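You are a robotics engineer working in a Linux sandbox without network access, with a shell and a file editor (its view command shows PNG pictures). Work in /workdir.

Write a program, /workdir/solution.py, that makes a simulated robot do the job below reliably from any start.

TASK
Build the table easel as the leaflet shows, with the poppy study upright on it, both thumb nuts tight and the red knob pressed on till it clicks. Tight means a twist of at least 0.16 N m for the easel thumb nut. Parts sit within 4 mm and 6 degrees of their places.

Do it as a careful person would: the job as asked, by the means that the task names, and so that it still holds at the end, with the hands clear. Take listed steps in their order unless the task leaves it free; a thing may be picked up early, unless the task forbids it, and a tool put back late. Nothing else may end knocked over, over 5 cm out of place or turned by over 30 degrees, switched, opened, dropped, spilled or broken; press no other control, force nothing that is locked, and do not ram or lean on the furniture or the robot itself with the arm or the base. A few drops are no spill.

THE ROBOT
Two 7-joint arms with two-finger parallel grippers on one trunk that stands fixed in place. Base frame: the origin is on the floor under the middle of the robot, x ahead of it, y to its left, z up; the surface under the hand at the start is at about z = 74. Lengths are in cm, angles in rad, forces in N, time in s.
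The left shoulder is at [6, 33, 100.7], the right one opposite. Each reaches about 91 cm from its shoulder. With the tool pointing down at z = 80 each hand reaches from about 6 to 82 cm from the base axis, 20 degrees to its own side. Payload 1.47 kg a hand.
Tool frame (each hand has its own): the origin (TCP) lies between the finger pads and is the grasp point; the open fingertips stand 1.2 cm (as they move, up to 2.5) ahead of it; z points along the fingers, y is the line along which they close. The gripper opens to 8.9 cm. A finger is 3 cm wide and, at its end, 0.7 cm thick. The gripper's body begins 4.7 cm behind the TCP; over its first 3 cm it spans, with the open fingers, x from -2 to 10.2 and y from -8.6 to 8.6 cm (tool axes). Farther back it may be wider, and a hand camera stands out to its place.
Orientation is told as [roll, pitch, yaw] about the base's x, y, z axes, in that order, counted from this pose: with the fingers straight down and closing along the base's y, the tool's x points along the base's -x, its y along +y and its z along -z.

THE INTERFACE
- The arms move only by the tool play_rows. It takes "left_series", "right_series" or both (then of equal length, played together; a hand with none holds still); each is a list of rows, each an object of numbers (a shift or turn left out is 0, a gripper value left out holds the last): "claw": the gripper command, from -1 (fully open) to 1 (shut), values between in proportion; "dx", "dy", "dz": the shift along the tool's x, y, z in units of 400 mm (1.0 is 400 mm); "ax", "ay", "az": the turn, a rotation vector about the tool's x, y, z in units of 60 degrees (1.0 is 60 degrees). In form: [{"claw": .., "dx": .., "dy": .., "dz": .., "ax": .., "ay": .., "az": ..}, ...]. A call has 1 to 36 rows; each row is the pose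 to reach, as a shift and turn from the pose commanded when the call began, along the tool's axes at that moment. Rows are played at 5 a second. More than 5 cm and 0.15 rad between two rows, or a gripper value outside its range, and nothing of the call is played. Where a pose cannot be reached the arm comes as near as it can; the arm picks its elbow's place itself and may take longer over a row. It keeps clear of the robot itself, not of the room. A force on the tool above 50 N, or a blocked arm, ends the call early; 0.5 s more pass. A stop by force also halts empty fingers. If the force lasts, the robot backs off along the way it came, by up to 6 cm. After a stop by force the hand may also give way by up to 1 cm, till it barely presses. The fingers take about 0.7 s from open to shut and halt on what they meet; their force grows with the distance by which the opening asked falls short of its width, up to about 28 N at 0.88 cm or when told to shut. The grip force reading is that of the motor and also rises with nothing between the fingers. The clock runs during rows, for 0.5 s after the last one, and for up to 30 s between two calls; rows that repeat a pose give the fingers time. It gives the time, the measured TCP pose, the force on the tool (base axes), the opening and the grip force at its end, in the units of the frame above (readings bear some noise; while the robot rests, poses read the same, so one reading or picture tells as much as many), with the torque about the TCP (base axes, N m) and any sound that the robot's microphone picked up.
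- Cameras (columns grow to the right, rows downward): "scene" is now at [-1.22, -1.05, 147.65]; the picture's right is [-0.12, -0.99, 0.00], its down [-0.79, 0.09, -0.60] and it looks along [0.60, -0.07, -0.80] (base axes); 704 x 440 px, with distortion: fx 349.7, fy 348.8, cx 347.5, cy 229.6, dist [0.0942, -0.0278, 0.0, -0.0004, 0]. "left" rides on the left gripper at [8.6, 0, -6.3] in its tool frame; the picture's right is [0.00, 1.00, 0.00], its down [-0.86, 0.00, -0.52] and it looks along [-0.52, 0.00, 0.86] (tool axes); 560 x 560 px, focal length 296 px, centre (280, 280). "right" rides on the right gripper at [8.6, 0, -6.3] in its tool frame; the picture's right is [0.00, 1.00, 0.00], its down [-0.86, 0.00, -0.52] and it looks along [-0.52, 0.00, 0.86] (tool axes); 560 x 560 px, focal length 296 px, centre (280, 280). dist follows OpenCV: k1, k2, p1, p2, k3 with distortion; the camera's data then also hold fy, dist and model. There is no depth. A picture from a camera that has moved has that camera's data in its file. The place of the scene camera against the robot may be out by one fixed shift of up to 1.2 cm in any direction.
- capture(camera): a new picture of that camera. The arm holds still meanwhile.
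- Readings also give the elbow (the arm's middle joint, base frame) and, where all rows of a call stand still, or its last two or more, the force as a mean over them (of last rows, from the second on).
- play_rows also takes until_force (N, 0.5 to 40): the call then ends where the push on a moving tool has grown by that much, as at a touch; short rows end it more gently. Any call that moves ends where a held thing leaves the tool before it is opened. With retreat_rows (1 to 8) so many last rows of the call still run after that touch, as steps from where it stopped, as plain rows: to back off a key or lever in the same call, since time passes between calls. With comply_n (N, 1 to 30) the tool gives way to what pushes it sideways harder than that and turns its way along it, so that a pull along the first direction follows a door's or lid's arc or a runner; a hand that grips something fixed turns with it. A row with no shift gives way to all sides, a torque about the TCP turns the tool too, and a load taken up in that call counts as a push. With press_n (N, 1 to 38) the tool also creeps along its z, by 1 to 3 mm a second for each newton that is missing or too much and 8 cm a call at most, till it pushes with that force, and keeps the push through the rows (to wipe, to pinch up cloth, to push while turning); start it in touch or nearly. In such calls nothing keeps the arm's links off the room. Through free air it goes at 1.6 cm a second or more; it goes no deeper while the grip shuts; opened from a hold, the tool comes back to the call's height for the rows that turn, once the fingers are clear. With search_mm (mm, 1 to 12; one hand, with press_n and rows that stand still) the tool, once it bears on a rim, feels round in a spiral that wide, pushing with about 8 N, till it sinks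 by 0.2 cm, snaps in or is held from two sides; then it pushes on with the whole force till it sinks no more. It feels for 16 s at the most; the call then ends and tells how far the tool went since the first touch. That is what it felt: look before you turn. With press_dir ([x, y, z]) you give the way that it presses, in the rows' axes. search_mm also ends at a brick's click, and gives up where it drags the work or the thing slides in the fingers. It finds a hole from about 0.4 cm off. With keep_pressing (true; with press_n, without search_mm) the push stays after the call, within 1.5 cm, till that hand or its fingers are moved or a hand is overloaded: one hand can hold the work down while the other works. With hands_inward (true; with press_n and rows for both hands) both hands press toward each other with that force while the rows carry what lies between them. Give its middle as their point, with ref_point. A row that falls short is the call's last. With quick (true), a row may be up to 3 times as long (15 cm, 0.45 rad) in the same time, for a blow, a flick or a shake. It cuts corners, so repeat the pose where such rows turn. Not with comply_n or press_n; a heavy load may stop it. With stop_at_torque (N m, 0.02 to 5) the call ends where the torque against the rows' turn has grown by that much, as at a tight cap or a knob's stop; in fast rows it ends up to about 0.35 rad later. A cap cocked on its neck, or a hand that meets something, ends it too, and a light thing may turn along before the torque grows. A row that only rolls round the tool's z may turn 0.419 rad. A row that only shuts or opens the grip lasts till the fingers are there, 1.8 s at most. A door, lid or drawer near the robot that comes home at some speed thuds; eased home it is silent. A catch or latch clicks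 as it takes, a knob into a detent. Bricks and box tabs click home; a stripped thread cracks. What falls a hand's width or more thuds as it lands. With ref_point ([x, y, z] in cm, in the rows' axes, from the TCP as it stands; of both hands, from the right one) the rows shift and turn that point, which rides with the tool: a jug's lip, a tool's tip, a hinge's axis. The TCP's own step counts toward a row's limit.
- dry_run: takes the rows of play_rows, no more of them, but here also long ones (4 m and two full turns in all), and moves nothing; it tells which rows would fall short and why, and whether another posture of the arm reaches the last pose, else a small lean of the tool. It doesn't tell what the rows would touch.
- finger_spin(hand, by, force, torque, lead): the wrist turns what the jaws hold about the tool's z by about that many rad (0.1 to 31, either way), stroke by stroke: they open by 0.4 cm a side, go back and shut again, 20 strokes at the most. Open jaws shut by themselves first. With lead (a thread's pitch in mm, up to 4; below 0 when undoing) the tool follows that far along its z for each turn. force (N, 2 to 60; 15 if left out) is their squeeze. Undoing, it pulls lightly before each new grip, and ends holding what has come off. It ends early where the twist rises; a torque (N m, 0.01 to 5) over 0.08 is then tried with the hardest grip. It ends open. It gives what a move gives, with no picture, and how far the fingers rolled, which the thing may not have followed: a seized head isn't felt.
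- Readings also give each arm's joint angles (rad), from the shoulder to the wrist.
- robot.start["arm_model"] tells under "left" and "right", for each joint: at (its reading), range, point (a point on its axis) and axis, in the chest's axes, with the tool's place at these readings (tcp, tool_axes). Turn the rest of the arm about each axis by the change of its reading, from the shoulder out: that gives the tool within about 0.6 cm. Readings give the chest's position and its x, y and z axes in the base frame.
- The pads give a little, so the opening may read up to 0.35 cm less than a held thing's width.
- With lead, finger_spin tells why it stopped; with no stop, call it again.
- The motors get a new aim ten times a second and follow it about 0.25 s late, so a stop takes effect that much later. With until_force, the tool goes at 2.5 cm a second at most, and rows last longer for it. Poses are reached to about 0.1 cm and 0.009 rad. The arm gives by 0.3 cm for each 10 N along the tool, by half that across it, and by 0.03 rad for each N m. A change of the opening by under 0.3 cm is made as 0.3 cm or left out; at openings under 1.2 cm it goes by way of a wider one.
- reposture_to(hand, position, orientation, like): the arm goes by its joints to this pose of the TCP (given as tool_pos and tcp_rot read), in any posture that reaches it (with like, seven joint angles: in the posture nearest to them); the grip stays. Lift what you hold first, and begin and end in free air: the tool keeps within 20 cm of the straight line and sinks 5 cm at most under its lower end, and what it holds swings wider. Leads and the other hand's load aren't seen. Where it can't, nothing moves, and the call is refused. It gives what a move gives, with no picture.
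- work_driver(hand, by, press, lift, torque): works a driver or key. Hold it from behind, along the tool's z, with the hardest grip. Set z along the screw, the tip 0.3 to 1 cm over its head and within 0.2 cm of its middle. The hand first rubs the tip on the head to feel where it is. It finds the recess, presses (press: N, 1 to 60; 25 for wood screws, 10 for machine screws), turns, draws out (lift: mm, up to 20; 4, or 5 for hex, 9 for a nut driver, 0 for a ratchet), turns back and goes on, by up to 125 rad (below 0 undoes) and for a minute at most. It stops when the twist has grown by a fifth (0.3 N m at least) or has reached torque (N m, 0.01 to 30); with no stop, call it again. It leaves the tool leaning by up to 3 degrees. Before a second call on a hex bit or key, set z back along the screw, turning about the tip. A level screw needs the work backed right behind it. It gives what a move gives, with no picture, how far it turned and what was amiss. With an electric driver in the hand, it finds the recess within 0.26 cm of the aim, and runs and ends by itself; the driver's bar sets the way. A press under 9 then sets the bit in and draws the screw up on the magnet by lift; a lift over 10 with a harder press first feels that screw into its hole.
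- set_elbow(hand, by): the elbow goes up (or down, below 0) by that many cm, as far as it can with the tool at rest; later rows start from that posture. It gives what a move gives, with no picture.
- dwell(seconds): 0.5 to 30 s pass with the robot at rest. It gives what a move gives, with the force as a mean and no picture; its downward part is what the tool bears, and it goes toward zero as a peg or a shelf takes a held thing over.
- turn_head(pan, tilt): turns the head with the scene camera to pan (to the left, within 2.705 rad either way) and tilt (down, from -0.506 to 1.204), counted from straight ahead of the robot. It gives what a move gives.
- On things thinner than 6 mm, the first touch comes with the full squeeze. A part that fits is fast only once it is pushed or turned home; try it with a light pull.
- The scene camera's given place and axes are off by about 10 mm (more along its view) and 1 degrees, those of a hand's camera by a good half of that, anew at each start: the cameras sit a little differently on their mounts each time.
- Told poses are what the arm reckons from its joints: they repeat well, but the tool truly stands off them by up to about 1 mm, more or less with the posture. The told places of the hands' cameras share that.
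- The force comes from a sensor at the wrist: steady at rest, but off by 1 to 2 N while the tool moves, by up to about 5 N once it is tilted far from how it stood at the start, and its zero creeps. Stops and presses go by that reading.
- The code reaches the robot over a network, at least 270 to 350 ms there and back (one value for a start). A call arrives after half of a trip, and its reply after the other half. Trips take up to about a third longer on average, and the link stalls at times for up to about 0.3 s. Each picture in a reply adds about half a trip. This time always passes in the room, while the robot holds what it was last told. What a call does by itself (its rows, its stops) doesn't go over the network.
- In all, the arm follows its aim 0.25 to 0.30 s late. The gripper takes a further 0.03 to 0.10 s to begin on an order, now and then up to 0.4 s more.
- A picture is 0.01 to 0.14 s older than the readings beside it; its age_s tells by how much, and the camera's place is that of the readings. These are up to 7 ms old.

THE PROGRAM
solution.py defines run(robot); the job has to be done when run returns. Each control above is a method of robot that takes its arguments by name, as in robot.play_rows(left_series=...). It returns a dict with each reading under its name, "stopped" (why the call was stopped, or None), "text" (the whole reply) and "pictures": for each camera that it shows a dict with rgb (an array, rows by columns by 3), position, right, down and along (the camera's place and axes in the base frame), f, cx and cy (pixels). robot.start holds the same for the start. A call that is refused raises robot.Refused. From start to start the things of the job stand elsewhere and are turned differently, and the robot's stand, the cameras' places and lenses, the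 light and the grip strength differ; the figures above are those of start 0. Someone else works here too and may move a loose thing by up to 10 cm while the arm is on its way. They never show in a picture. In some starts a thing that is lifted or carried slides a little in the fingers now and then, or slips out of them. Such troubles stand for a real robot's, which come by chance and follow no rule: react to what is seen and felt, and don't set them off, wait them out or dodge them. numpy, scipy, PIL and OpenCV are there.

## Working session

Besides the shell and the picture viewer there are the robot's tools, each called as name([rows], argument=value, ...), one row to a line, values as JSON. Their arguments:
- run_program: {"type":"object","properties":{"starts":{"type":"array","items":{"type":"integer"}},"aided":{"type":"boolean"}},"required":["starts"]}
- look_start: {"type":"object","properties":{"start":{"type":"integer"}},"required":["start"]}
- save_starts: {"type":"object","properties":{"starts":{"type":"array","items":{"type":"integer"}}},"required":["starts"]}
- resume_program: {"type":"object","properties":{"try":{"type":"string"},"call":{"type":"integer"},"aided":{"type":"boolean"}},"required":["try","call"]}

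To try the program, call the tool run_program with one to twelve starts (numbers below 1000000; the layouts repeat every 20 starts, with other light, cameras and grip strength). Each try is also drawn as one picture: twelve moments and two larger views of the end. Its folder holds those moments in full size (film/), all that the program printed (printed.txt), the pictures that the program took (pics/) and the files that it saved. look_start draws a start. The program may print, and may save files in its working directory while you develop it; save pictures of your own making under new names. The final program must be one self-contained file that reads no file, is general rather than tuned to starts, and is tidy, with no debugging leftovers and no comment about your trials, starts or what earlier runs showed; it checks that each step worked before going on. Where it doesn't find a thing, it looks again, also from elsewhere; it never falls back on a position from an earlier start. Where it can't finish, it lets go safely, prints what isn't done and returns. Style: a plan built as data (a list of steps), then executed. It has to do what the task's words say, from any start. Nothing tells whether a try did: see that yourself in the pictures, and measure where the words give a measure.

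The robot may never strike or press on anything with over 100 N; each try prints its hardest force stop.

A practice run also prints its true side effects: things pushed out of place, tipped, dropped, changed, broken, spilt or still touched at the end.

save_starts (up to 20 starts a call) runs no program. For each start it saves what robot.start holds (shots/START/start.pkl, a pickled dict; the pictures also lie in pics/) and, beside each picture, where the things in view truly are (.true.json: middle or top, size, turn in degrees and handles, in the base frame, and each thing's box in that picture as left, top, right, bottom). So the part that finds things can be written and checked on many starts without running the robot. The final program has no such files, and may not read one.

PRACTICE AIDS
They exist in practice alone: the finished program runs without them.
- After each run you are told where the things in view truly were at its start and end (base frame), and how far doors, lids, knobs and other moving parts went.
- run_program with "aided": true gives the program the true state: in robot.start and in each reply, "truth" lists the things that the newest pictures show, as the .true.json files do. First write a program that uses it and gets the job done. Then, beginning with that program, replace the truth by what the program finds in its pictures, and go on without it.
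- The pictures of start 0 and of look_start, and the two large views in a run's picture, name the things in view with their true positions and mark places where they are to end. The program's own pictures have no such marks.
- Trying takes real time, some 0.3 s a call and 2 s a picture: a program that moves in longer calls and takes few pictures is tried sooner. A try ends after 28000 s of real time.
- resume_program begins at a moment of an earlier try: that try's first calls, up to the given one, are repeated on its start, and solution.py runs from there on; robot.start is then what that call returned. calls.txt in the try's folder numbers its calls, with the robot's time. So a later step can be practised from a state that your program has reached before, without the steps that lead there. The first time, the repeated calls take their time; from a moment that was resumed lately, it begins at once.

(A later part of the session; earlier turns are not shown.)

```bash
cd /workdir; cp -r src src_016; cat > e1.py <<'E'
from ed import *
# shapes
sub('b_shapes.py','''            self.line(c[k - 1], c[k], side * Z, side * Z)
        return self
''','''            self.line(c[k - 1], c[k], side * Z, np.cross(Z, unit(np.subtract(c[k], c[k - 1]))))
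        return self
''')
sub('b_shapes.py','''    def block(self, lo, hi):''','''    def slab(self, lo, hi, *holes):
        """A solid with oblong holes (x, y, half x, half y) through it, in their order along x."""
        ends = [lo[0], *(x + side * half for x, _, half, _ in holes for side in (-1, 1)), hi[0]]
        pieces = [((a, lo[1], lo[2]), (b, hi[1], hi[2])) for a, b in zip(ends[::2], ends[1::2])]
        for x, y, half_x, half_y in holes:
            self.window(x, y, lo[2], half_x, half_y, -1).window(x, y, hi[2], half_x, half_y)
            pieces += [((x - half_x - 0.1, a, lo[2]), (x + half_x + 0.1, b, hi[2]))
                       for a, b in ((lo[1], y - half_y), (y + half_y, hi[1]))]
        self.hull += Boxes.of((lo, hi))
        self.core += Boxes.of(*pieces).grown(-0.03)
        return self

    def block(self, lo, hi):''')
between('f_parts.py','    shape = Shape().prism(outline, "x", -10, 10)','def disc_shape','''    shape = Shape().prism(outline, "x", -10, 10)
    shape.slab((-10, -2.55, 0), (10, 2.55, 1.4),
               (-7.5, 0.95, 0.88, 0.88), (0, 0.95, 1.09, 0.59), (7.5, 0.95, 0.88, 0.88))
    return shape.solid((-10, -2.55, 1.3), (10, -2.05, 2.2)).solid((-10, -1.25, 1.3), (10, -0.75, 2.2))


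def rail_shape():
    shape = Shape().prism([(-1.2, 0), (1.2, 0), (1.2, 1.2), (-1.2, 1.2)], "x", -9.2, 9.2)
    for x, (z, face) in itertools.product((-7.5, 7.5), ((0, -Z), (1.2, Z))):
        shape.ring((x, 0, z), face, 0.38, hole=True)
    return shape.slab((-9.2, -1.2, 0), (9.2, 1.2, 1.2), (0, 0, 1.09, 0.59))


def clamp_shape():
    outline = [(-1.85, 0), (-1.3, 0), (-1.3, 0.6), (1.15, 0.6), (1.15, 0), (1.85, 0), (1.85, 1.8),
               (-1.85, 1.8)]
    shape = Shape().prism(outline, "x", -2.6, 2.6)
    shape.slab((-2.6, -1.85, 0.6), (2.6, 1.85, 1.8), (0, 0.5, 1.06, 0.56))
    shape.solid((-2.6, -1.85, 0), (2.6, -1.3, 0.7)).solid((-2.6, 1.15, 0), (2.6, 1.85, 0.7))
    return shape.mark("dark", Z, (0, 0.6, 1.8)).mark("beech", Z, (0, -0.6, 1.8))


''')
sub('f_parts.py','''@dataclass(eq=False)
class Kind:''','''def slanted(point, side, width):
    """A grip from halfway between above and a side, to set up a part that lies with that side up."""
    return grips([point], unit(-side - Z), (unit(Z - side), unit(side - Z)), width, {0: SPARE})


@dataclass(eq=False)
class Kind:''')
sub('f_parts.py','''@dataclass(eq=False)
class Grip:
    """The tool's pose in a part's frame, the part's width there, and how unwelcome the grip is."""''','''SPARE = 6    # grips that cost this much serve only to carry a part, not to build it in


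@dataclass(eq=False)
class Grip:
    """The tool's pose in a part's frame, the part's width there, and how unwelcome the grip is."""''')
between('f_parts.py','FAR = {',None,'''FAR = {0.55: SPARE, 0.8: SPARE + 0.5, 1.0: SPARE + 1}    # leans that fetch a thing from far off
LEANS = {0: 0, 0.3: 0.5, -0.3: 0.5}
CUPS = {0.35: 0, 0.6: 0.3, -0.35: 0.5, 0: 0.5, -0.6: 0.8, 0.85: 0.8, -0.85: 1.2}
POSTS = {-0.26: 0, -0.1: 0.6, -0.45: 1.0}

KINDS = {kind.name: kind for kind in (
    Kind("base", base_shape(), "beech", (
        grips([(-7, -7.3, 1.5)], -Z, (X, -X), 1.4, {0: 0, 0.25: 1}, play=1.1)
        + grips([(-10.05, -5, 1.5)], -Z, (Y, -Y), 2.9, {0: 0, 0.25: 1}, play=1.1)
        + grips([(9.77, 5.05, 1.5), (-9.77, 5.05, 1.5)], -Z, (Y, -Y), 3.46, {0: 1.5}, play=0.21))),
    Kind("leaflet", leaflet_shape(), "white"),
    Kind("tray", tray_shape(), "walnut"),
    Kind("stand", Shape().block((-6.9, -3, 0), (6.9, 3, 3.3)), "walnut"),
    Kind("study", study_shape(), "white",
         grips([(-3.5, 0, 12.1), (3.5, 0, 12.1)], -Z, (X, -X), 0.5, LEANS), (ON_BACK,)),
    Kind("ledge", ledge_shape(), "beech", (
        grips([(3.5, 0, 0.15)], -Z, (X,), 5.1, {0.2: 0})
        + grips([(-3.5, 0, 0.15)], -Z, (-X,), 5.1, {0.2: 0})
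        + grips([(x, 0, 0.2) for x in (-4, 0, 4)], -Z, (X, -X), 5.1, LEANS, SPARE)
        + grips([(x, -1.65, 1.52) for x in (-4, 0, 4)], -Z, (X, -X), 1.8, {0: 3}, SPARE, 0.45)
        + grips([(x, 0, 0.9) for x in (-5, -2, 2, 5)], Z, (X, -X), 5.1, {0: 0}, SPARE)
        + grips([(x, 0.4, 0.7) for x in (-4, 4)], -Y, (X, -X), 1.4, {0: 0}, SPARE)
        + grips([(x, -0.4, 1.1) for x in (-4, 4)], Y, (X, -X), 2.2, {0: 0}, SPARE)),
        (SAME, OVER @ turn(X, 0.238), ON_BACK, inv(ON_BACK))),
    Kind("rail", rail_shape(), "beech", (
        grips([(-3.75, 0, 0.2), (3.75, 0, 0.2)], -Z, (X,), 2.4, {0: 0, 0.25: 0.5, -0.25: 0.7})
        + grips([(-3.75, 0.8, 0.6), (3.75, 0.8, 0.6)], Y, (X,), 1.2, LEANS, SPARE)),
        (SAME, ON_BACK), HALF_TURN + tuple(shift(0, 0, 1.2) @ OVER @ T for T in HALF_TURN)),
    Kind("upright", upright_shape(), "beech", (
        grips([(0, 0.6, 9), (0, 0.6, 11)], Y, (Z,), 1.6, POSTS)
        + grips([(0.6, 0, 9)], X, (Z,), 1.6, POSTS, 1)
        + grips([(0, 0.6, z) for z in (4, 9, 14)], Y, (Z, -Z), 1.6, {0: 0, 0.5: 0.5}, SPARE)
        + grips([(0.6, 0, z) for z in (4, 9, 14)], X, (Z, -Z), 1.6, {0: 0, 0.5: 0.5}, SPARE)),
        (ON_BACK, ON_SIDE @ ON_BACK), HALF_TURN),
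    Kind("mast", mast_shape(), "walnut", (
        grips([(0, 0.35, 11.5), (0, 0.35, 13.5)], Y, (Z,), 2.0, POSTS)
        + grips([(0, 0.35, z) for z in (7, 12, 17)], Y, (Z, -Z), 2.0, {0: 0, 0.4: 0.5}, SPARE)
        + grips([(0.7, 0, z) for z in (7, 17)], X, (Z, -Z), 1.0, {0: 0}, SPARE)),
        (ON_BACK, ON_SIDE @ ON_BACK), HALF_TURN),
    Kind("clamp", clamp_shape(), "beech", (
        grips([(0, 0, 0.75)], -Z, (Y, -Y), 5.2, LEANS, 0.3)
        + grips([(0, 0, 0.2)], -Z, (X, -X), 3.7, {**LEANS, **FAR})
        + grips([(0, 0, 0.2)], -Z, (Y, -Y), 5.2, FAR)
        + grips([(0, 0, 1.55)], Z, (X, -X), 3.7, LEANS, SPARE)
        + grips([(0, 0, 1.55)], Z, (Y, -Y), 5.2, LEANS, SPARE)),
        (SAME, OVER, ON_BACK, inv(ON_BACK), ON_SIDE, inv(ON_SIDE))),
    Kind("brace", brace_shape(), "walnut", (
        grips([(0, -0.1, 2.3)], -Z, (Y,), 1.0, {-0.46: 0, -0.62: 0.4})
        + grips([(0, -0.1, 2.3)], -Z, (-Y,), 1.0, {0.46: 1.5, 0.7: 0.8})
        + grips([(0, 0, 1.5)], -Z, (Y, -Y), 1.0, {0: SPARE, **FAR})
        + slanted((0.6, 0, 1.2), X, 4.0) + slanted((-0.6, 0, 1.2), -X, 4.0)),
        (SAME, ON_SIDE, inv(ON_SIDE), ON_BACK)),
    Kind("pot", cup_shape(2.18, 5.0, 1.94), "clay", (
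        grips([(0, 0, 2.3)], -Z, (X,), 4.4, CUPS) + grips([(0, 0, 2.0)], Z, (X,), 4.4, LEANS, SPARE)),
        (SAME, ON_BACK, OVER), axis=Z),
    Kind("beaker", cup_shape(1.77, 6.2, 1.53), "green", (
        grips([(0, 0, 2.6)], -Z, (X,), 3.6, CUPS) + grips([(0, 0, 2.2)], Z, (X,), 3.6, LEANS, SPARE)),
        (SAME, ON_BACK, OVER), axis=Z),
    Kind("knob", knob_shape(), "red", (
        grips([(0, 0, 0.7)], -Z, (X,), 2.2, {0: 0}, corner=True)
        + grips([(0, 0, 0.3)], -Z, (X,), 2.2, FAR, corner=True) + slanted((0.15, 0, 0.9), X, 2.2)),
        (SAME, turn(X, 0.14) @ ON_BACK), axis=Z),
    Kind("nut", disc_shape(1.16, 1.3, 0.3), "brass", (
        grips([(0, 0, 0.25)], -Z, (X,), 2.35, {0: 0, **FAR}, corner=True)
        + slanted((-0.05, 0, 0.85), X, 2.35)),
        (SAME, ON_BACK), (SAME, shift(0, 0, 1.3) @ OVER), Z),
    Kind("washer", disc_shape(1.0, 0.3, 0.34), "white", (
        grips([(0, 0, -0.2)], -Z, (X,), 2.0, {0: 0}, play=0.4)
        + grips([(0, 0, 0.07)], -Z, (X,), 2.0, {0: 3}, play=0.4)),
        turns=(SAME, shift(0, 0, 0.3) @ OVER), axis=Z),
    Kind("pin", pin_shape(), "brass", (
        grips([(0, -2.35, -1.25)], -Z, (-Y,), 0.8, {-0.44: 0}, play=0.5)
        + grips([(0, -2.6, -1.1)], -Z, (-Y,), 0.8, {-0.2: 0.6, 0: 1.2}, play=0.5)
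        + grips([(0, -2.6, -0.32)], -Z, (Y, -Y), 0.8, {0: SPARE}, play=0.5)),
        turns=HALF_TURN, axis=Y))}
HOLDERS = dict(stand=[("study", shift(0, 0, 0.6))],
               tray=[("pin", shift(-5.7, 0, 2)), ("pin", shift(-1.9, 0, 2)),
                     ("washer", shift(1.9, 0, 1.5)), ("washer", shift(5.7, 0, 1.5))])


''')

# scene
between('g_scene.py','class Chart:','    @classmethod\n    def cells','''class Chart:
    """Pictures laid onto level planes over the table: rows along x, columns along y. It counts the
    pictures that see each cell and those that show a colour there. The known boxes hide cells;
    of them, those that are alike may show that colour themselves."""
    CELL, ORIGIN, SIZE = 0.3, np.array([12.0, -78.0]), (340, 430)

    def __init__(self, views, colour, heights, known, alike=None):
        total = np.zeros((len(heights), *self.SIZE, 2), np.float32)
        rows, columns = np.indices(self.SIZE, np.float32, sparse=True)
        for view in views:
            clear = view.clear_of(view.robot + known)
            shown = view.shows(colour) * (clear if alike is None else view.clear_of(view.robot + alike))
            layers = np.float32(np.dstack([shown, clear | shown]))
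            lens = np.array([[view.f, 0, view.centre[0]], [0, view.f, view.centre[1]], [0, 0, 1]])
            for level, height in zip(total, heights):
                warp = lens @ inv(view.T)[:3] @ [[0, self.CELL, self.ORIGIN[0]],
                                                 [self.CELL, 0, self.ORIGIN[1]],
                                                 [0, 0, TABLE + height], [0, 0, 1]]
                ahead = warp[2, 0] * columns + warp[2, 2] > -warp[2, 1] * rows
                cv2.accumulate(cv2.warpPerspective(layers, warp, self.SIZE[::-1],
                                                   flags=cv2.INTER_LINEAR | cv2.WARP_INVERSE_MAP),
                               level, np.uint8(ahead))
        self.hits, self.sights = total[..., 0], total[..., 1]
        self.seen = self.sights[0] > 0.5
        self.share = self.hits[0] / (self.sights[0] + 0.2)

''')
between('g_scene.py','class Thing:',None,'''class Cloud:
    """The room over the table, rated for holding an unknown thing of some colour."""
    HEIGHTS = np.arange(0.3, 27, 0.6)
    SCALE = np.array([Chart.CELL, Chart.CELL, 0.6])
    ORIGIN = np.r_[Chart.ORIGIN, TABLE - 0.3]

    def __init__(self, views, colour, known, alike, allowed):
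        chart = Chart(views, colour, self.HEIGHTS, known, alike)
        share = np.moveaxis(chart.hits / (chart.sights + 0.7), 0, 2) ** 2 * allowed[..., None]
        self.share = np.pad(share, ((0, 0), (0, 0), (1, 0)), constant_values=-1)
        self.random = np.random.default_rng(2)

    def likeness(self, points, axes, middles):
        """How well the inner half of the points lies in the colour and the outer half beside it."""
        cells = np.rint((points @ axes.transpose(0, 2, 1) + middles[:, None] - self.ORIGIN) / self.SCALE)
        cells = np.clip(np.int32(cells), 0, np.array(self.share.shape) - 1)
        inner, outer = np.split(self.share[tuple(np.moveaxis(cells, 2, 0))], 2, 1)
        return inner.mean(1) - np.maximum(outer, 0).mean(1) - 0.004 * (middles[:, 2] - TABLE)

    def matches(self, kind, count):
        """The likeliest distinct poses of a kind of thing, each with its likeness."""
        random, body, n = self.random, kind.shape.body, 1200
        points = kind.middle + (kind.half + 1.3) * random.uniform(-1, 1, (6000, 3))
        outside = (abs((points[:, None, None] - body.middle[:, None]) @ body.axes)[:, :, 0]
                   - body.half).max(2).min(1)
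        inner, outer = points[outside < 0][:70], points[(outside > 0.5) & (outside < 1.3)]
        points = np.vstack([inner, outer[:len(inner)]]) - kind.middle
        cells = np.argwhere(self.share > max(0.4 * self.share.max(), 0.1))
        if not len(cells):
            return []
        weight = self.share[tuple(cells.T)] ** 3 * np.exp(-cells[:, 2] / 20.0)
        middles = self.ORIGIN + self.SCALE * random.choice(cells, n, p=weight / weight.sum())
        axes = Rotation.from_quat(random.normal(size=(n, 4))).as_matrix()
        score = self.likeness(points, axes, middles)
        for k, size in enumerate(np.geomspace(1.5, 0.12, 70)):
            turns = Rotation.from_rotvec(random.normal(size=middles.shape) * size * 1.5 * kind.swing)
            tried = axes @ turns.as_matrix(), middles + random.normal(size=middles.shape) * size / 2
            new = self.likeness(points, *tried)
            better = new > score
            axes[better], middles[better], score[better] = tried[0][better], tried[1][better], new[better]
            order = np.argsort(-score)[:n if k < 30 else 300]
            axes, middles, score = axes[order], middles[order], score[order]
        found = []
        for R, middle, likeness in zip(axes, middles, score):
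            T = pose(middle, R) @ pose(-kind.middle)
            if (len(found) < count and likeness > 0.6 * score[0]
                    and not any(kind.like(T, other, 1.2, 0.5) for other, _ in found)):
                found.append((T, likeness))
        return found


class Thing:
    """One thing. Its guess is the pose of a pivot on its carrier (a hand, the base or, with
    None, the room), and the offset leads from that pivot to the thing's own frame."""
    LIFT = 8 * Z

    def __init__(self, kind):
        self.kind, self.shape = kind, kind.shape
        self.carrier, self.guess, self.offset = None, None, SAME
        self.level = True         # whether it is known to lie level
        self.exit = self.LIFT     # the way by which it comes free
        self.seat = None
        self.misses = collections.Counter()

    @property
    def chain(self):
        return (self.carrier.chain if self.carrier else []) + [self.guess, self.offset]

    @property
    def local(self):
        return self.guess.T @ self.offset

    @property
    def T(self):
        return resolve(self.chain)[0]

    def set(self, local, carrier=None, pivot=None, level=True):
        """Without a pivot it gets one under its middle if it lies level, else one at its middle."""
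        if pivot is None and level:
            boxes = self.shape.body.at(local)
            pivot = shift(*boxes.middle[0, :2], (boxes.middle - boxes.extent())[:, 2].min())
        elif pivot is None:
            pivot = local @ pose(self.kind.middle)
        self.carrier, self.guess, self.offset = carrier, Guess(pivot), inv(pivot) @ local
        self.level, self.exit = level, self.LIFT

    def doubt(self, wide=1.0):
        """Opens the guess to a new fit, as far as the thing can have moved where it is."""
        if isinstance(self.carrier, Arm):
            self.guess.doubt((0.1 * wide, 0.07, 0.08 * wide), (0.012, 0.012 * wide, 0.012), 0)
        elif self.carrier:
            self.guess.doubt((0.05 * wide, 0.05 * wide, 0.08 * wide), 0.022, 0.8)
        elif self.level:
            self.guess.doubt((0.15 * wide, 0.15 * wide, 0.04),
                             (0.003, 0.003, 0.4 * wide * min(self.kind.swing.min(), 0.2)),
                             (1, 1, 0, 0, 0, 1))
        else:
            self.guess.doubt(0.08 * wide, 0.2 * wide * self.kind.swing)


class Scene:
    """What is known about the table and the things on it."""
    STOCK = ("base", "leaflet", "stand", "study", "tray", "pin", "pin", "washer", "washer", "ledge",
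             "rail", "upright", "upright", "mast", "clamp", "brace", "brace", "pot", "beaker",
             "knob", "nut", "nut")
    SURE = 0.72    # the share of a thing's edges that leaves no doubt about it

    def __init__(self):
        self.things = [Thing(KINDS[name]) for name in self.STOCK]
        self.base = self.things[0]
        self.top = np.ones(Chart.SIZE, bool)
        self.bare = np.zeros(Chart.SIZE, bool)
        self.near_edge = 15.0

    def room(self):
        """The table, the wall behind it, the clutter on its far left and the side wall."""
        edge = self.near_edge
        return Boxes.of(((edge - 1, -78, 60), (120, 130, TABLE)),
                        ((edge + 70, -99, 60), (130, 130, 200)),
                        ((edge + 35, 50, 60), (120, 130, 102)), ((-50, -140, 60), (130, -90, 200)))

    def loose(self):
        """The parts that are not yet built in."""
        return [t for t in self.known() if t.kind.grips and t is not self.base and not t.carrier]

    def movable(self):
        """The loose parts that need no holder to stand in."""
        return [t for t in self.loose() if not self.slots(t.kind)]

    def slots(self, kind):
        """The poses in which holders take a kind of part."""
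        return [holder.T @ offset for holder in self.known()
                for name, offset in HOLDERS.get(holder.kind.name, []) if name == kind.name]

    def riders(self):
        return [t for t in self.things if t.carrier is self.base]

    def every(self, name):
        return [t for t in self.things if t.kind.name == name]

    def known(self, without=()):
        return [t for t in self.things if t.guess and t not in without and t.carrier not in without]

    def boxes(self, without=(), which="hull"):
        return Boxes.join(getattr(t.shape, which).at(t.T) for t in self.known(without))

    def sightings(self, thing, views):
        cores = Boxes.join(t.shape.core.at(t.T) for t in self.known() if t is not thing)
        return [Sighting(view, thing.shape, thing.chain, view.robot + cores) for view in views]

    def measure(self, views, things, earlier=(), adjust=True):
        """Fits the things to the views and to earlier sightings of them, and gives the new
        sightings of each. A thing that they do not bear out is sought within wider bounds.
        Between several views the hands' poses are adjusted as well."""
        drifts = list({view.drift: None for view in views + [s.view for s in earlier]})
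        drifts = drifts * (adjust and len(drifts) > 1)
        guesses, bounds, results = [t.guess for t in things] + drifts, np.ones(len(things)), []
        before = [g.T for g in guesses]
        for _ in range(3):
            for guess, T in zip(guesses, before):
                guess.T = T
            for thing, wide in zip(things, bounds):
                thing.doubt(wide)
            for drift in drifts:
                drift.doubt(*DRIFT, 0)
            seen = [self.sightings(thing, views) for thing in things]
            rough = [(v.drift, 4 * v.drift.cov) for v in views if v.drift in drifts]
            fit(sum(seen, list(earlier)), guesses, rough + [(t.guess, t.guess.cov) for t in things[::-1]])
            LOG("measured", [(t.kind.name, [len(x) for x in s], round(support(s), 2)) for t, s in zip(things, seen)], bounds.max(), SHOW(views, sum(seen, [])))
            shares = np.array([support(s) if in_view(s) else self.SURE for s in seen])
            results.append((shares.sum() - 0.06 * np.log(bounds).sum(), seen, [g.T for g in guesses]))
            if shares.min() >= self.SURE:
                break
            bounds = bounds * np.where(shares < self.SURE, 3, 1)
        _, seen, poses = max(results, key=lambda result: result[0])
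        for guess, T in zip(guesses, poses):
            guess.T = T
        return seen

    def confirms(self, views, thing):
        """Measures one thing; if the views do not bear it out, its guess stays as it was."""
        before = thing.guess.T
        seen = self.measure(views, [thing], adjust=False)[0]
        if support(seen) > (0.55 if gap(before, thing.guess.T)[0] < 0.7 else 0.68):
            return True
        thing.guess.T = before
        return False

    def chart_table(self, views):
        """Finds the table top and the room on it that nothing unknown takes up."""
        chart = Chart(views, "table", [0], self.boxes().grown(0.5))
        bare = chart.share > 0.35
        rows = np.flatnonzero(bare.sum(1) > 0.5 * chart.seen.sum(1) + 20)
        self.near_edge = Chart.ORIGIN[0] + Chart.CELL * rows[0]
        depth = slice(rows[0], rows[0] + int(70 / Chart.CELL))
        columns = np.flatnonzero(bare[depth].sum(0) > 0.4 * chart.seen[depth].sum(0) + 10)
        self.top = np.zeros(Chart.SIZE, bool)
        self.top[depth, columns[0]:columns[-1] + 1] = True
        self.bare = self.top & ndimage.binary_closing(bare | ~chart.seen, iterations=2)

    def footprints(self, thing, rest, views):
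        """Rough level poses of a thing, each with its likeness, among no other known things."""
        kind = thing.kind
        if kind.name == "leaflet":
            x, y = np.indices(Chart.SIZE) * Chart.CELL + Chart.ORIGIN[:, None, None]
            behind = (abs(x - self.base.T[0, 3] - 16) < 12) & (abs(y - self.base.T[1, 3]) < 20)
            askew = turn(Z, -PI / 2 - 0.3)
            foot = Boxes.of(((-21, 0, 0), (21, 3, 1))).at(askew)
            return [(T @ askew @ inv(rest), 1.0) for T, _ in
                    Chart(views, kind.colour, [0], Boxes()).matches(foot, 0.61, behind, 1)]
        boxes = kind.shape.body.at(rest)
        height = (boxes.middle + boxes.extent())[:, 2].max()
        chart = Chart(views, kind.colour, [0.6 * height], self.boxes([thing]).grown(0.3))
        if kind.axis is not None and abs(rest[2, :3] @ kind.axis) > 0.9:
            return chart.matches(boxes, 0.01, self.top, 3)
        spins = 2 if boxes.extent()[:, :2].max() > 2.4 else 8
        return [(T @ turn(Z, 2 * PI * k / spins), likeness)
                for T, likeness in chart.matches(boxes, PI, self.top, 3) for k in range(spins)]

    def lying(self, thing, views, rests, wide=1.0):
        """Guesses for a thing that lies on the table: (guess, offset, likeness, whether level)."""
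        for rest in rests:
            size = thing.shape.body.at(rest).extent().max(0)[:2]
            for T, likeness in self.footprints(thing, rest, views):
                yield (Guess(T, (*wide * (0.4 + 0.03 * size), 0.02),
                             (0.002, 0.002, min(wide * 0.5 / size.max(), 0.2))), rest, likeness, True)

    def tumbled(self, thing, views):
        """The same for a thing that may lie anyhow, also on other things."""
        kind = thing.kind
        alike = Boxes.join(t.shape.hull.at(t.T) for t in self.known([thing])
                           if t.kind.colour in (kind.colour, "white"))
        cloud = Cloud(views, kind.colour, self.boxes([thing]).grown(0.3), alike.grown(0.3), self.top)
        for T, likeness in cloud.matches(kind, 20):
            for axes in (T[:3, :3], kind.settled(T)):
                if axes is not None:
                    middle = pose(moved(T, kind.middle), axes)
                    yield Guess(middle, 0.4, kind.swing), pose(-kind.middle), likeness, False

    def find(self, thing, views, anyhow=False, least=0.0):
        """Looks for a thing all over the table, lying in its usual way or anyhow. It is taken as
        found if enough speaks for it, and at least the given share of its edges."""
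        kind, cores, found = thing.kind, self.boxes([thing], "core"), [(0.0, 0.0, None)]
        group = [(kind.shape, SAME)] + [(KINDS[name].shape, offset)
                                        for name, offset in HOLDERS.get(kind.name, [])]

        def rate(guess, offset, likeness, level):
            seen = [Sighting(view, shape, [guess, offset @ place], view.robot + cores)
                    for view in views for shape, place in group]
            spread = guess.cov / 4
            fit(seen, [guess], [(guess, guess.cov)] + [(guess, spread)] * (not level))
            score = support(seen) + 0.6 * likeness + 0.4 * (marked(seen) - 0.5)
            LOG("     ", kind.name, guess.T[:3, 3], (guess.T @ offset)[2, :3], level, likeness, support(seen), marked(seen), sum(map(len, seen)))
            return score - 0.05 * (not level), support(seen), (guess.T @ offset, level)

        rests = kind.rests if anyhow else kind.rests[:1]
        sources = [self.lying(thing, views, rests), self.lying(thing, views, rests[:1], 2.5)]
        for source in sources + [self.tumbled(thing, views)] * (anyhow and thing is not self.base):
            found += itertools.starmap(rate, source)
            score, share, place = max(found, key=lambda entry: entry[0])
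            if score > 0.95 and share > self.SURE + 0.08 * anyhow:
                break
        if score < 0.95 or share < least:
            return False
        thing.set(place[0], level=place[1])
        return True

    def calibrate(self, views):
        """Finds the base and, from its several views, how the cameras sit on the hands."""
        mounts = list({view.mount: None for view in views})
        start, best = [(m.T, m.cov) for m in mounts], (0.75, None, None)
        wide = Guess(cm=0.9, rad=(0.012, 0.012, 0.04)).cov
        for T, _ in self.footprints(self.base, SAME, views)[:2]:
            for mount, (M, cov) in zip(mounts, start):
                mount.T, mount.home, mount.cov = M, M, cov
            self.base.guess = Guess(T, (1, 1, 0.02), (0.001, 0.001, 0.06))
            seen = [s for s in self.sightings(self.base, views) if len(s) > 40]
            slack = [Guess(cm=0.06, rad=0.002) for _ in seen]
            for s, guess in zip(seen, slack):
                s.chain = s.chain + [guess]
            fit(seen, [self.base.guess] + mounts + slack, [(guess, wide) for guess in slack])
            LOG("base", support(seen), [round(support([s]), 2) for s in seen])
            best = max(best, (support(seen), self.base.guess, [m.T for m in mounts]),
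                       key=lambda entry: entry[0])
        _, self.base.guess, fitted = best
        for k, mount in enumerate(mounts):
            mount.T, mount.cov = (fitted[k], start[k][1] / 9) if fitted else start[k]
            mount.home = mount.T
        return fitted is not None

    def refine(self, views):
        """Adjusts the cameras and the larger wooden things to each other."""
        things = [t for t in self.known() if t.kind.colour in ("beech", "walnut") and t.level]
        for thing in things:
            thing.guess.doubt((0.2, 0.2, 0.01), (0.001, 0.001, 0.02))
        links = {link: None for view in views for link in (view.drift, view.mount)}
        fit([s for t in things for s in self.sightings(t, views)],
            [t.guess for t in things] + list(links), reaches=(2.5, 1.8))

    def take_stock(self, views, anyhow):
        """Looks for every thing whose place is not known."""
        for thing in self.things:
            if not thing.guess and self.find(thing, views, anyhow):
                for name, offset in HOLDERS.get(thing.kind.name, []):
                    for rider in [t for t in self.every(name) if not t.guess][:1]:
                        rider.set(thing.T @ offset)

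    def review(self, views, without):
        """Checks the things on the table against the views, and finds those that have moved."""
        for thing in self.known(without):
            if (not thing.carrier and thing.kind.name != "leaflet"
                    and in_view(self.sightings(thing, views)) and not self.confirms(views, thing)):
                LOG("review:", thing.kind.name, "is doubtful")
                self.find(thing, views, bool(thing.kind.grips), self.SURE)


''')
sub('f_parts.py','''        if self.axis is not None:
            self.turns = [T @ turn(self.axis, k * PI / 8) for T in self.turns for k in range(16)]
''','''        corners = self.shape.body.corners().reshape(-1, 3)
        self.middle, self.half = (corners.min(0) + corners.max(0)) / 2, np.ptp(corners, axis=0) / 2
        self.swing = np.minimum(0.5 / np.sqrt((self.half ** 2).sum() - self.half ** 2), 0.25)
        if self.axis is not None:
            self.turns = [T @ turn(self.axis, k * PI / 8) for T in self.turns for k in range(16)]

    def like(self, A, B, cm, rad):
        """Whether two poses of this kind of thing are much the same."""
        agreement = np.einsum("ij,kij->k", A[:3, :3], B[:3, :3] @ np.array(self.turns)[:, :3, :3])
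        return (np.linalg.norm(moved(A, self.middle) - moved(B, self.middle)) < cm
                and agreement.max() > 1 + 2 * np.cos(rad))

    def settled(self, T):
        """The axes of the pose, tipped into the nearest way of lying if that is near."""
        turns = np.array(self.turns)[:, :3, :3]
        ups = np.vstack([turns @ rest[2, :3] for rest in self.rests])
        up = ups[(ups @ T[2, :3]).argmax()]
        tilt = np.arccos(min(up @ T[2, :3], 1))
        if 0.08 < tilt < 0.6:
            return turn(unit(np.cross(T[:3, :3] @ up, Z)), tilt)[:3, :3] @ T[:3, :3]
        return None
''')
sub('d_vision.py','''    """One picture, with the chain of poses that leads to its camera."""''','''    """One picture. The chain to its camera is the tool's told pose, its drift from there, and the
    camera's mount."""''')
sub('d_vision.py','''        self.chain, self.robot = chain, robot
''','''        self.chain, self.robot = chain, robot
        _, self.drift, self.mount = chain
''')
sub('d_vision.py','''def marked(sightings):''','''def in_view(sightings):
    """Whether enough of a shape lies in view to judge by."""
    return sum(len(s) for s in sightings) >= 25


def marked(sightings):''')
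sub('e_arm.py','Guess(cm=0.08, rad=0.003)]','Guess(SAME, *DRIFT)]')
sub('c_hand.py','TIP_CORNER = 1.35\n','TIP_CORNER = 1.35\nDRIFT = (0.08, 0.003)    # how far a tool truly stands off its told pose, in cm and rad\n')
E
python3 e1.py && cat > x1.py <<'E'
from rp import *
import sys
def overlay(b,thing,views,name):
    ims=[]
    for s in b.scene.sightings(thing,views):
        if len(s)<10: continue
        s.match(1.8); px=s.linearise([])[0]; sc=2.5
        im=cv2.resize(np.ascontiguousarray(s.view.rgb[...,::-1]),None,fx=sc,fy=sc,interpolation=cv2.INTER_CUBIC)
        for p,m,t in zip(px,s.miss,s.trust): cv2.circle(im,tuple(np.round(((p+.5)*sc-.5)*16).astype(int)),16,(0,255,0) if abs(m)<1.2 and t>.3 else (0,0,255),-1,cv2.LINE_AA,4)
        lo=(np.maximum(px.min(0)-20,0)*sc).astype(int); hi=((px.max(0)+20)*sc).astype(int); im=im[lo[1]:hi[1],lo[0]:hi[0]]
        k=min(1,400/max(im.shape[:2])); ims.append(cv2.resize(im,None,fx=k,fy=k,interpolation=cv2.INTER_AREA))
    return ims[:4]
if __name__=='__main__':
  ims=[]
  for run,state,name,a,n in (('016_start32','stock','ledge',26,5),('016_start31','left_pin','ledge',258,5)):
    r=Replay(run); b=r.state(state); views=[r.view(c) for c in r.captures(a)[:n]]
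    th=b.scene.every(name)[0]; th.guess=None
    t0=time.time(); out=[]; LOG0=LOG
    globals()['LOG']=lambda *a:None
    import rp; rp.LOG=lambda *a: out.append(a) if a[0]=='     ' else None
    ok=b.scene.find(th,views,True); print(run,ok,round(time.time()-t0,1),len(out))
    for o in sorted(out,key=lambda o:-o[6])[:5]: print('  ',[np.round(x,2).tolist() if not isinstance(x,str) else x for x in o[1:]])
    if ok: ims+=overlay(b,th,views,name)
  tile(ims,'v/s.png',1700)
E
python3 x1.py
```

```text
016_start32 False 5.1 48Traceback (most recent call last):
  File "/workdir/x1.py", line 22, in <module>
    for o in sorted(out,key=lambda o:-o[6])[:5]: print('  ',[np.round(x,2).tolist() if not isinstance(x,str) else x for x in o[1:]])
                                                             ~~~~~~~~^^^^^
    return _wrapfunc(a, 'round', decimals=decimals, out=out)
    return _wrapit(obj, method, *args, **kwds)
    result = getattr(arr, method)(*args, **kwds)
numpy._core._exceptions._UFuncOutputCastingError: Cannot cast ufunc 'multiply' output from dtype('float64') to dtype('bool') with casting rule 'same_kind'
```

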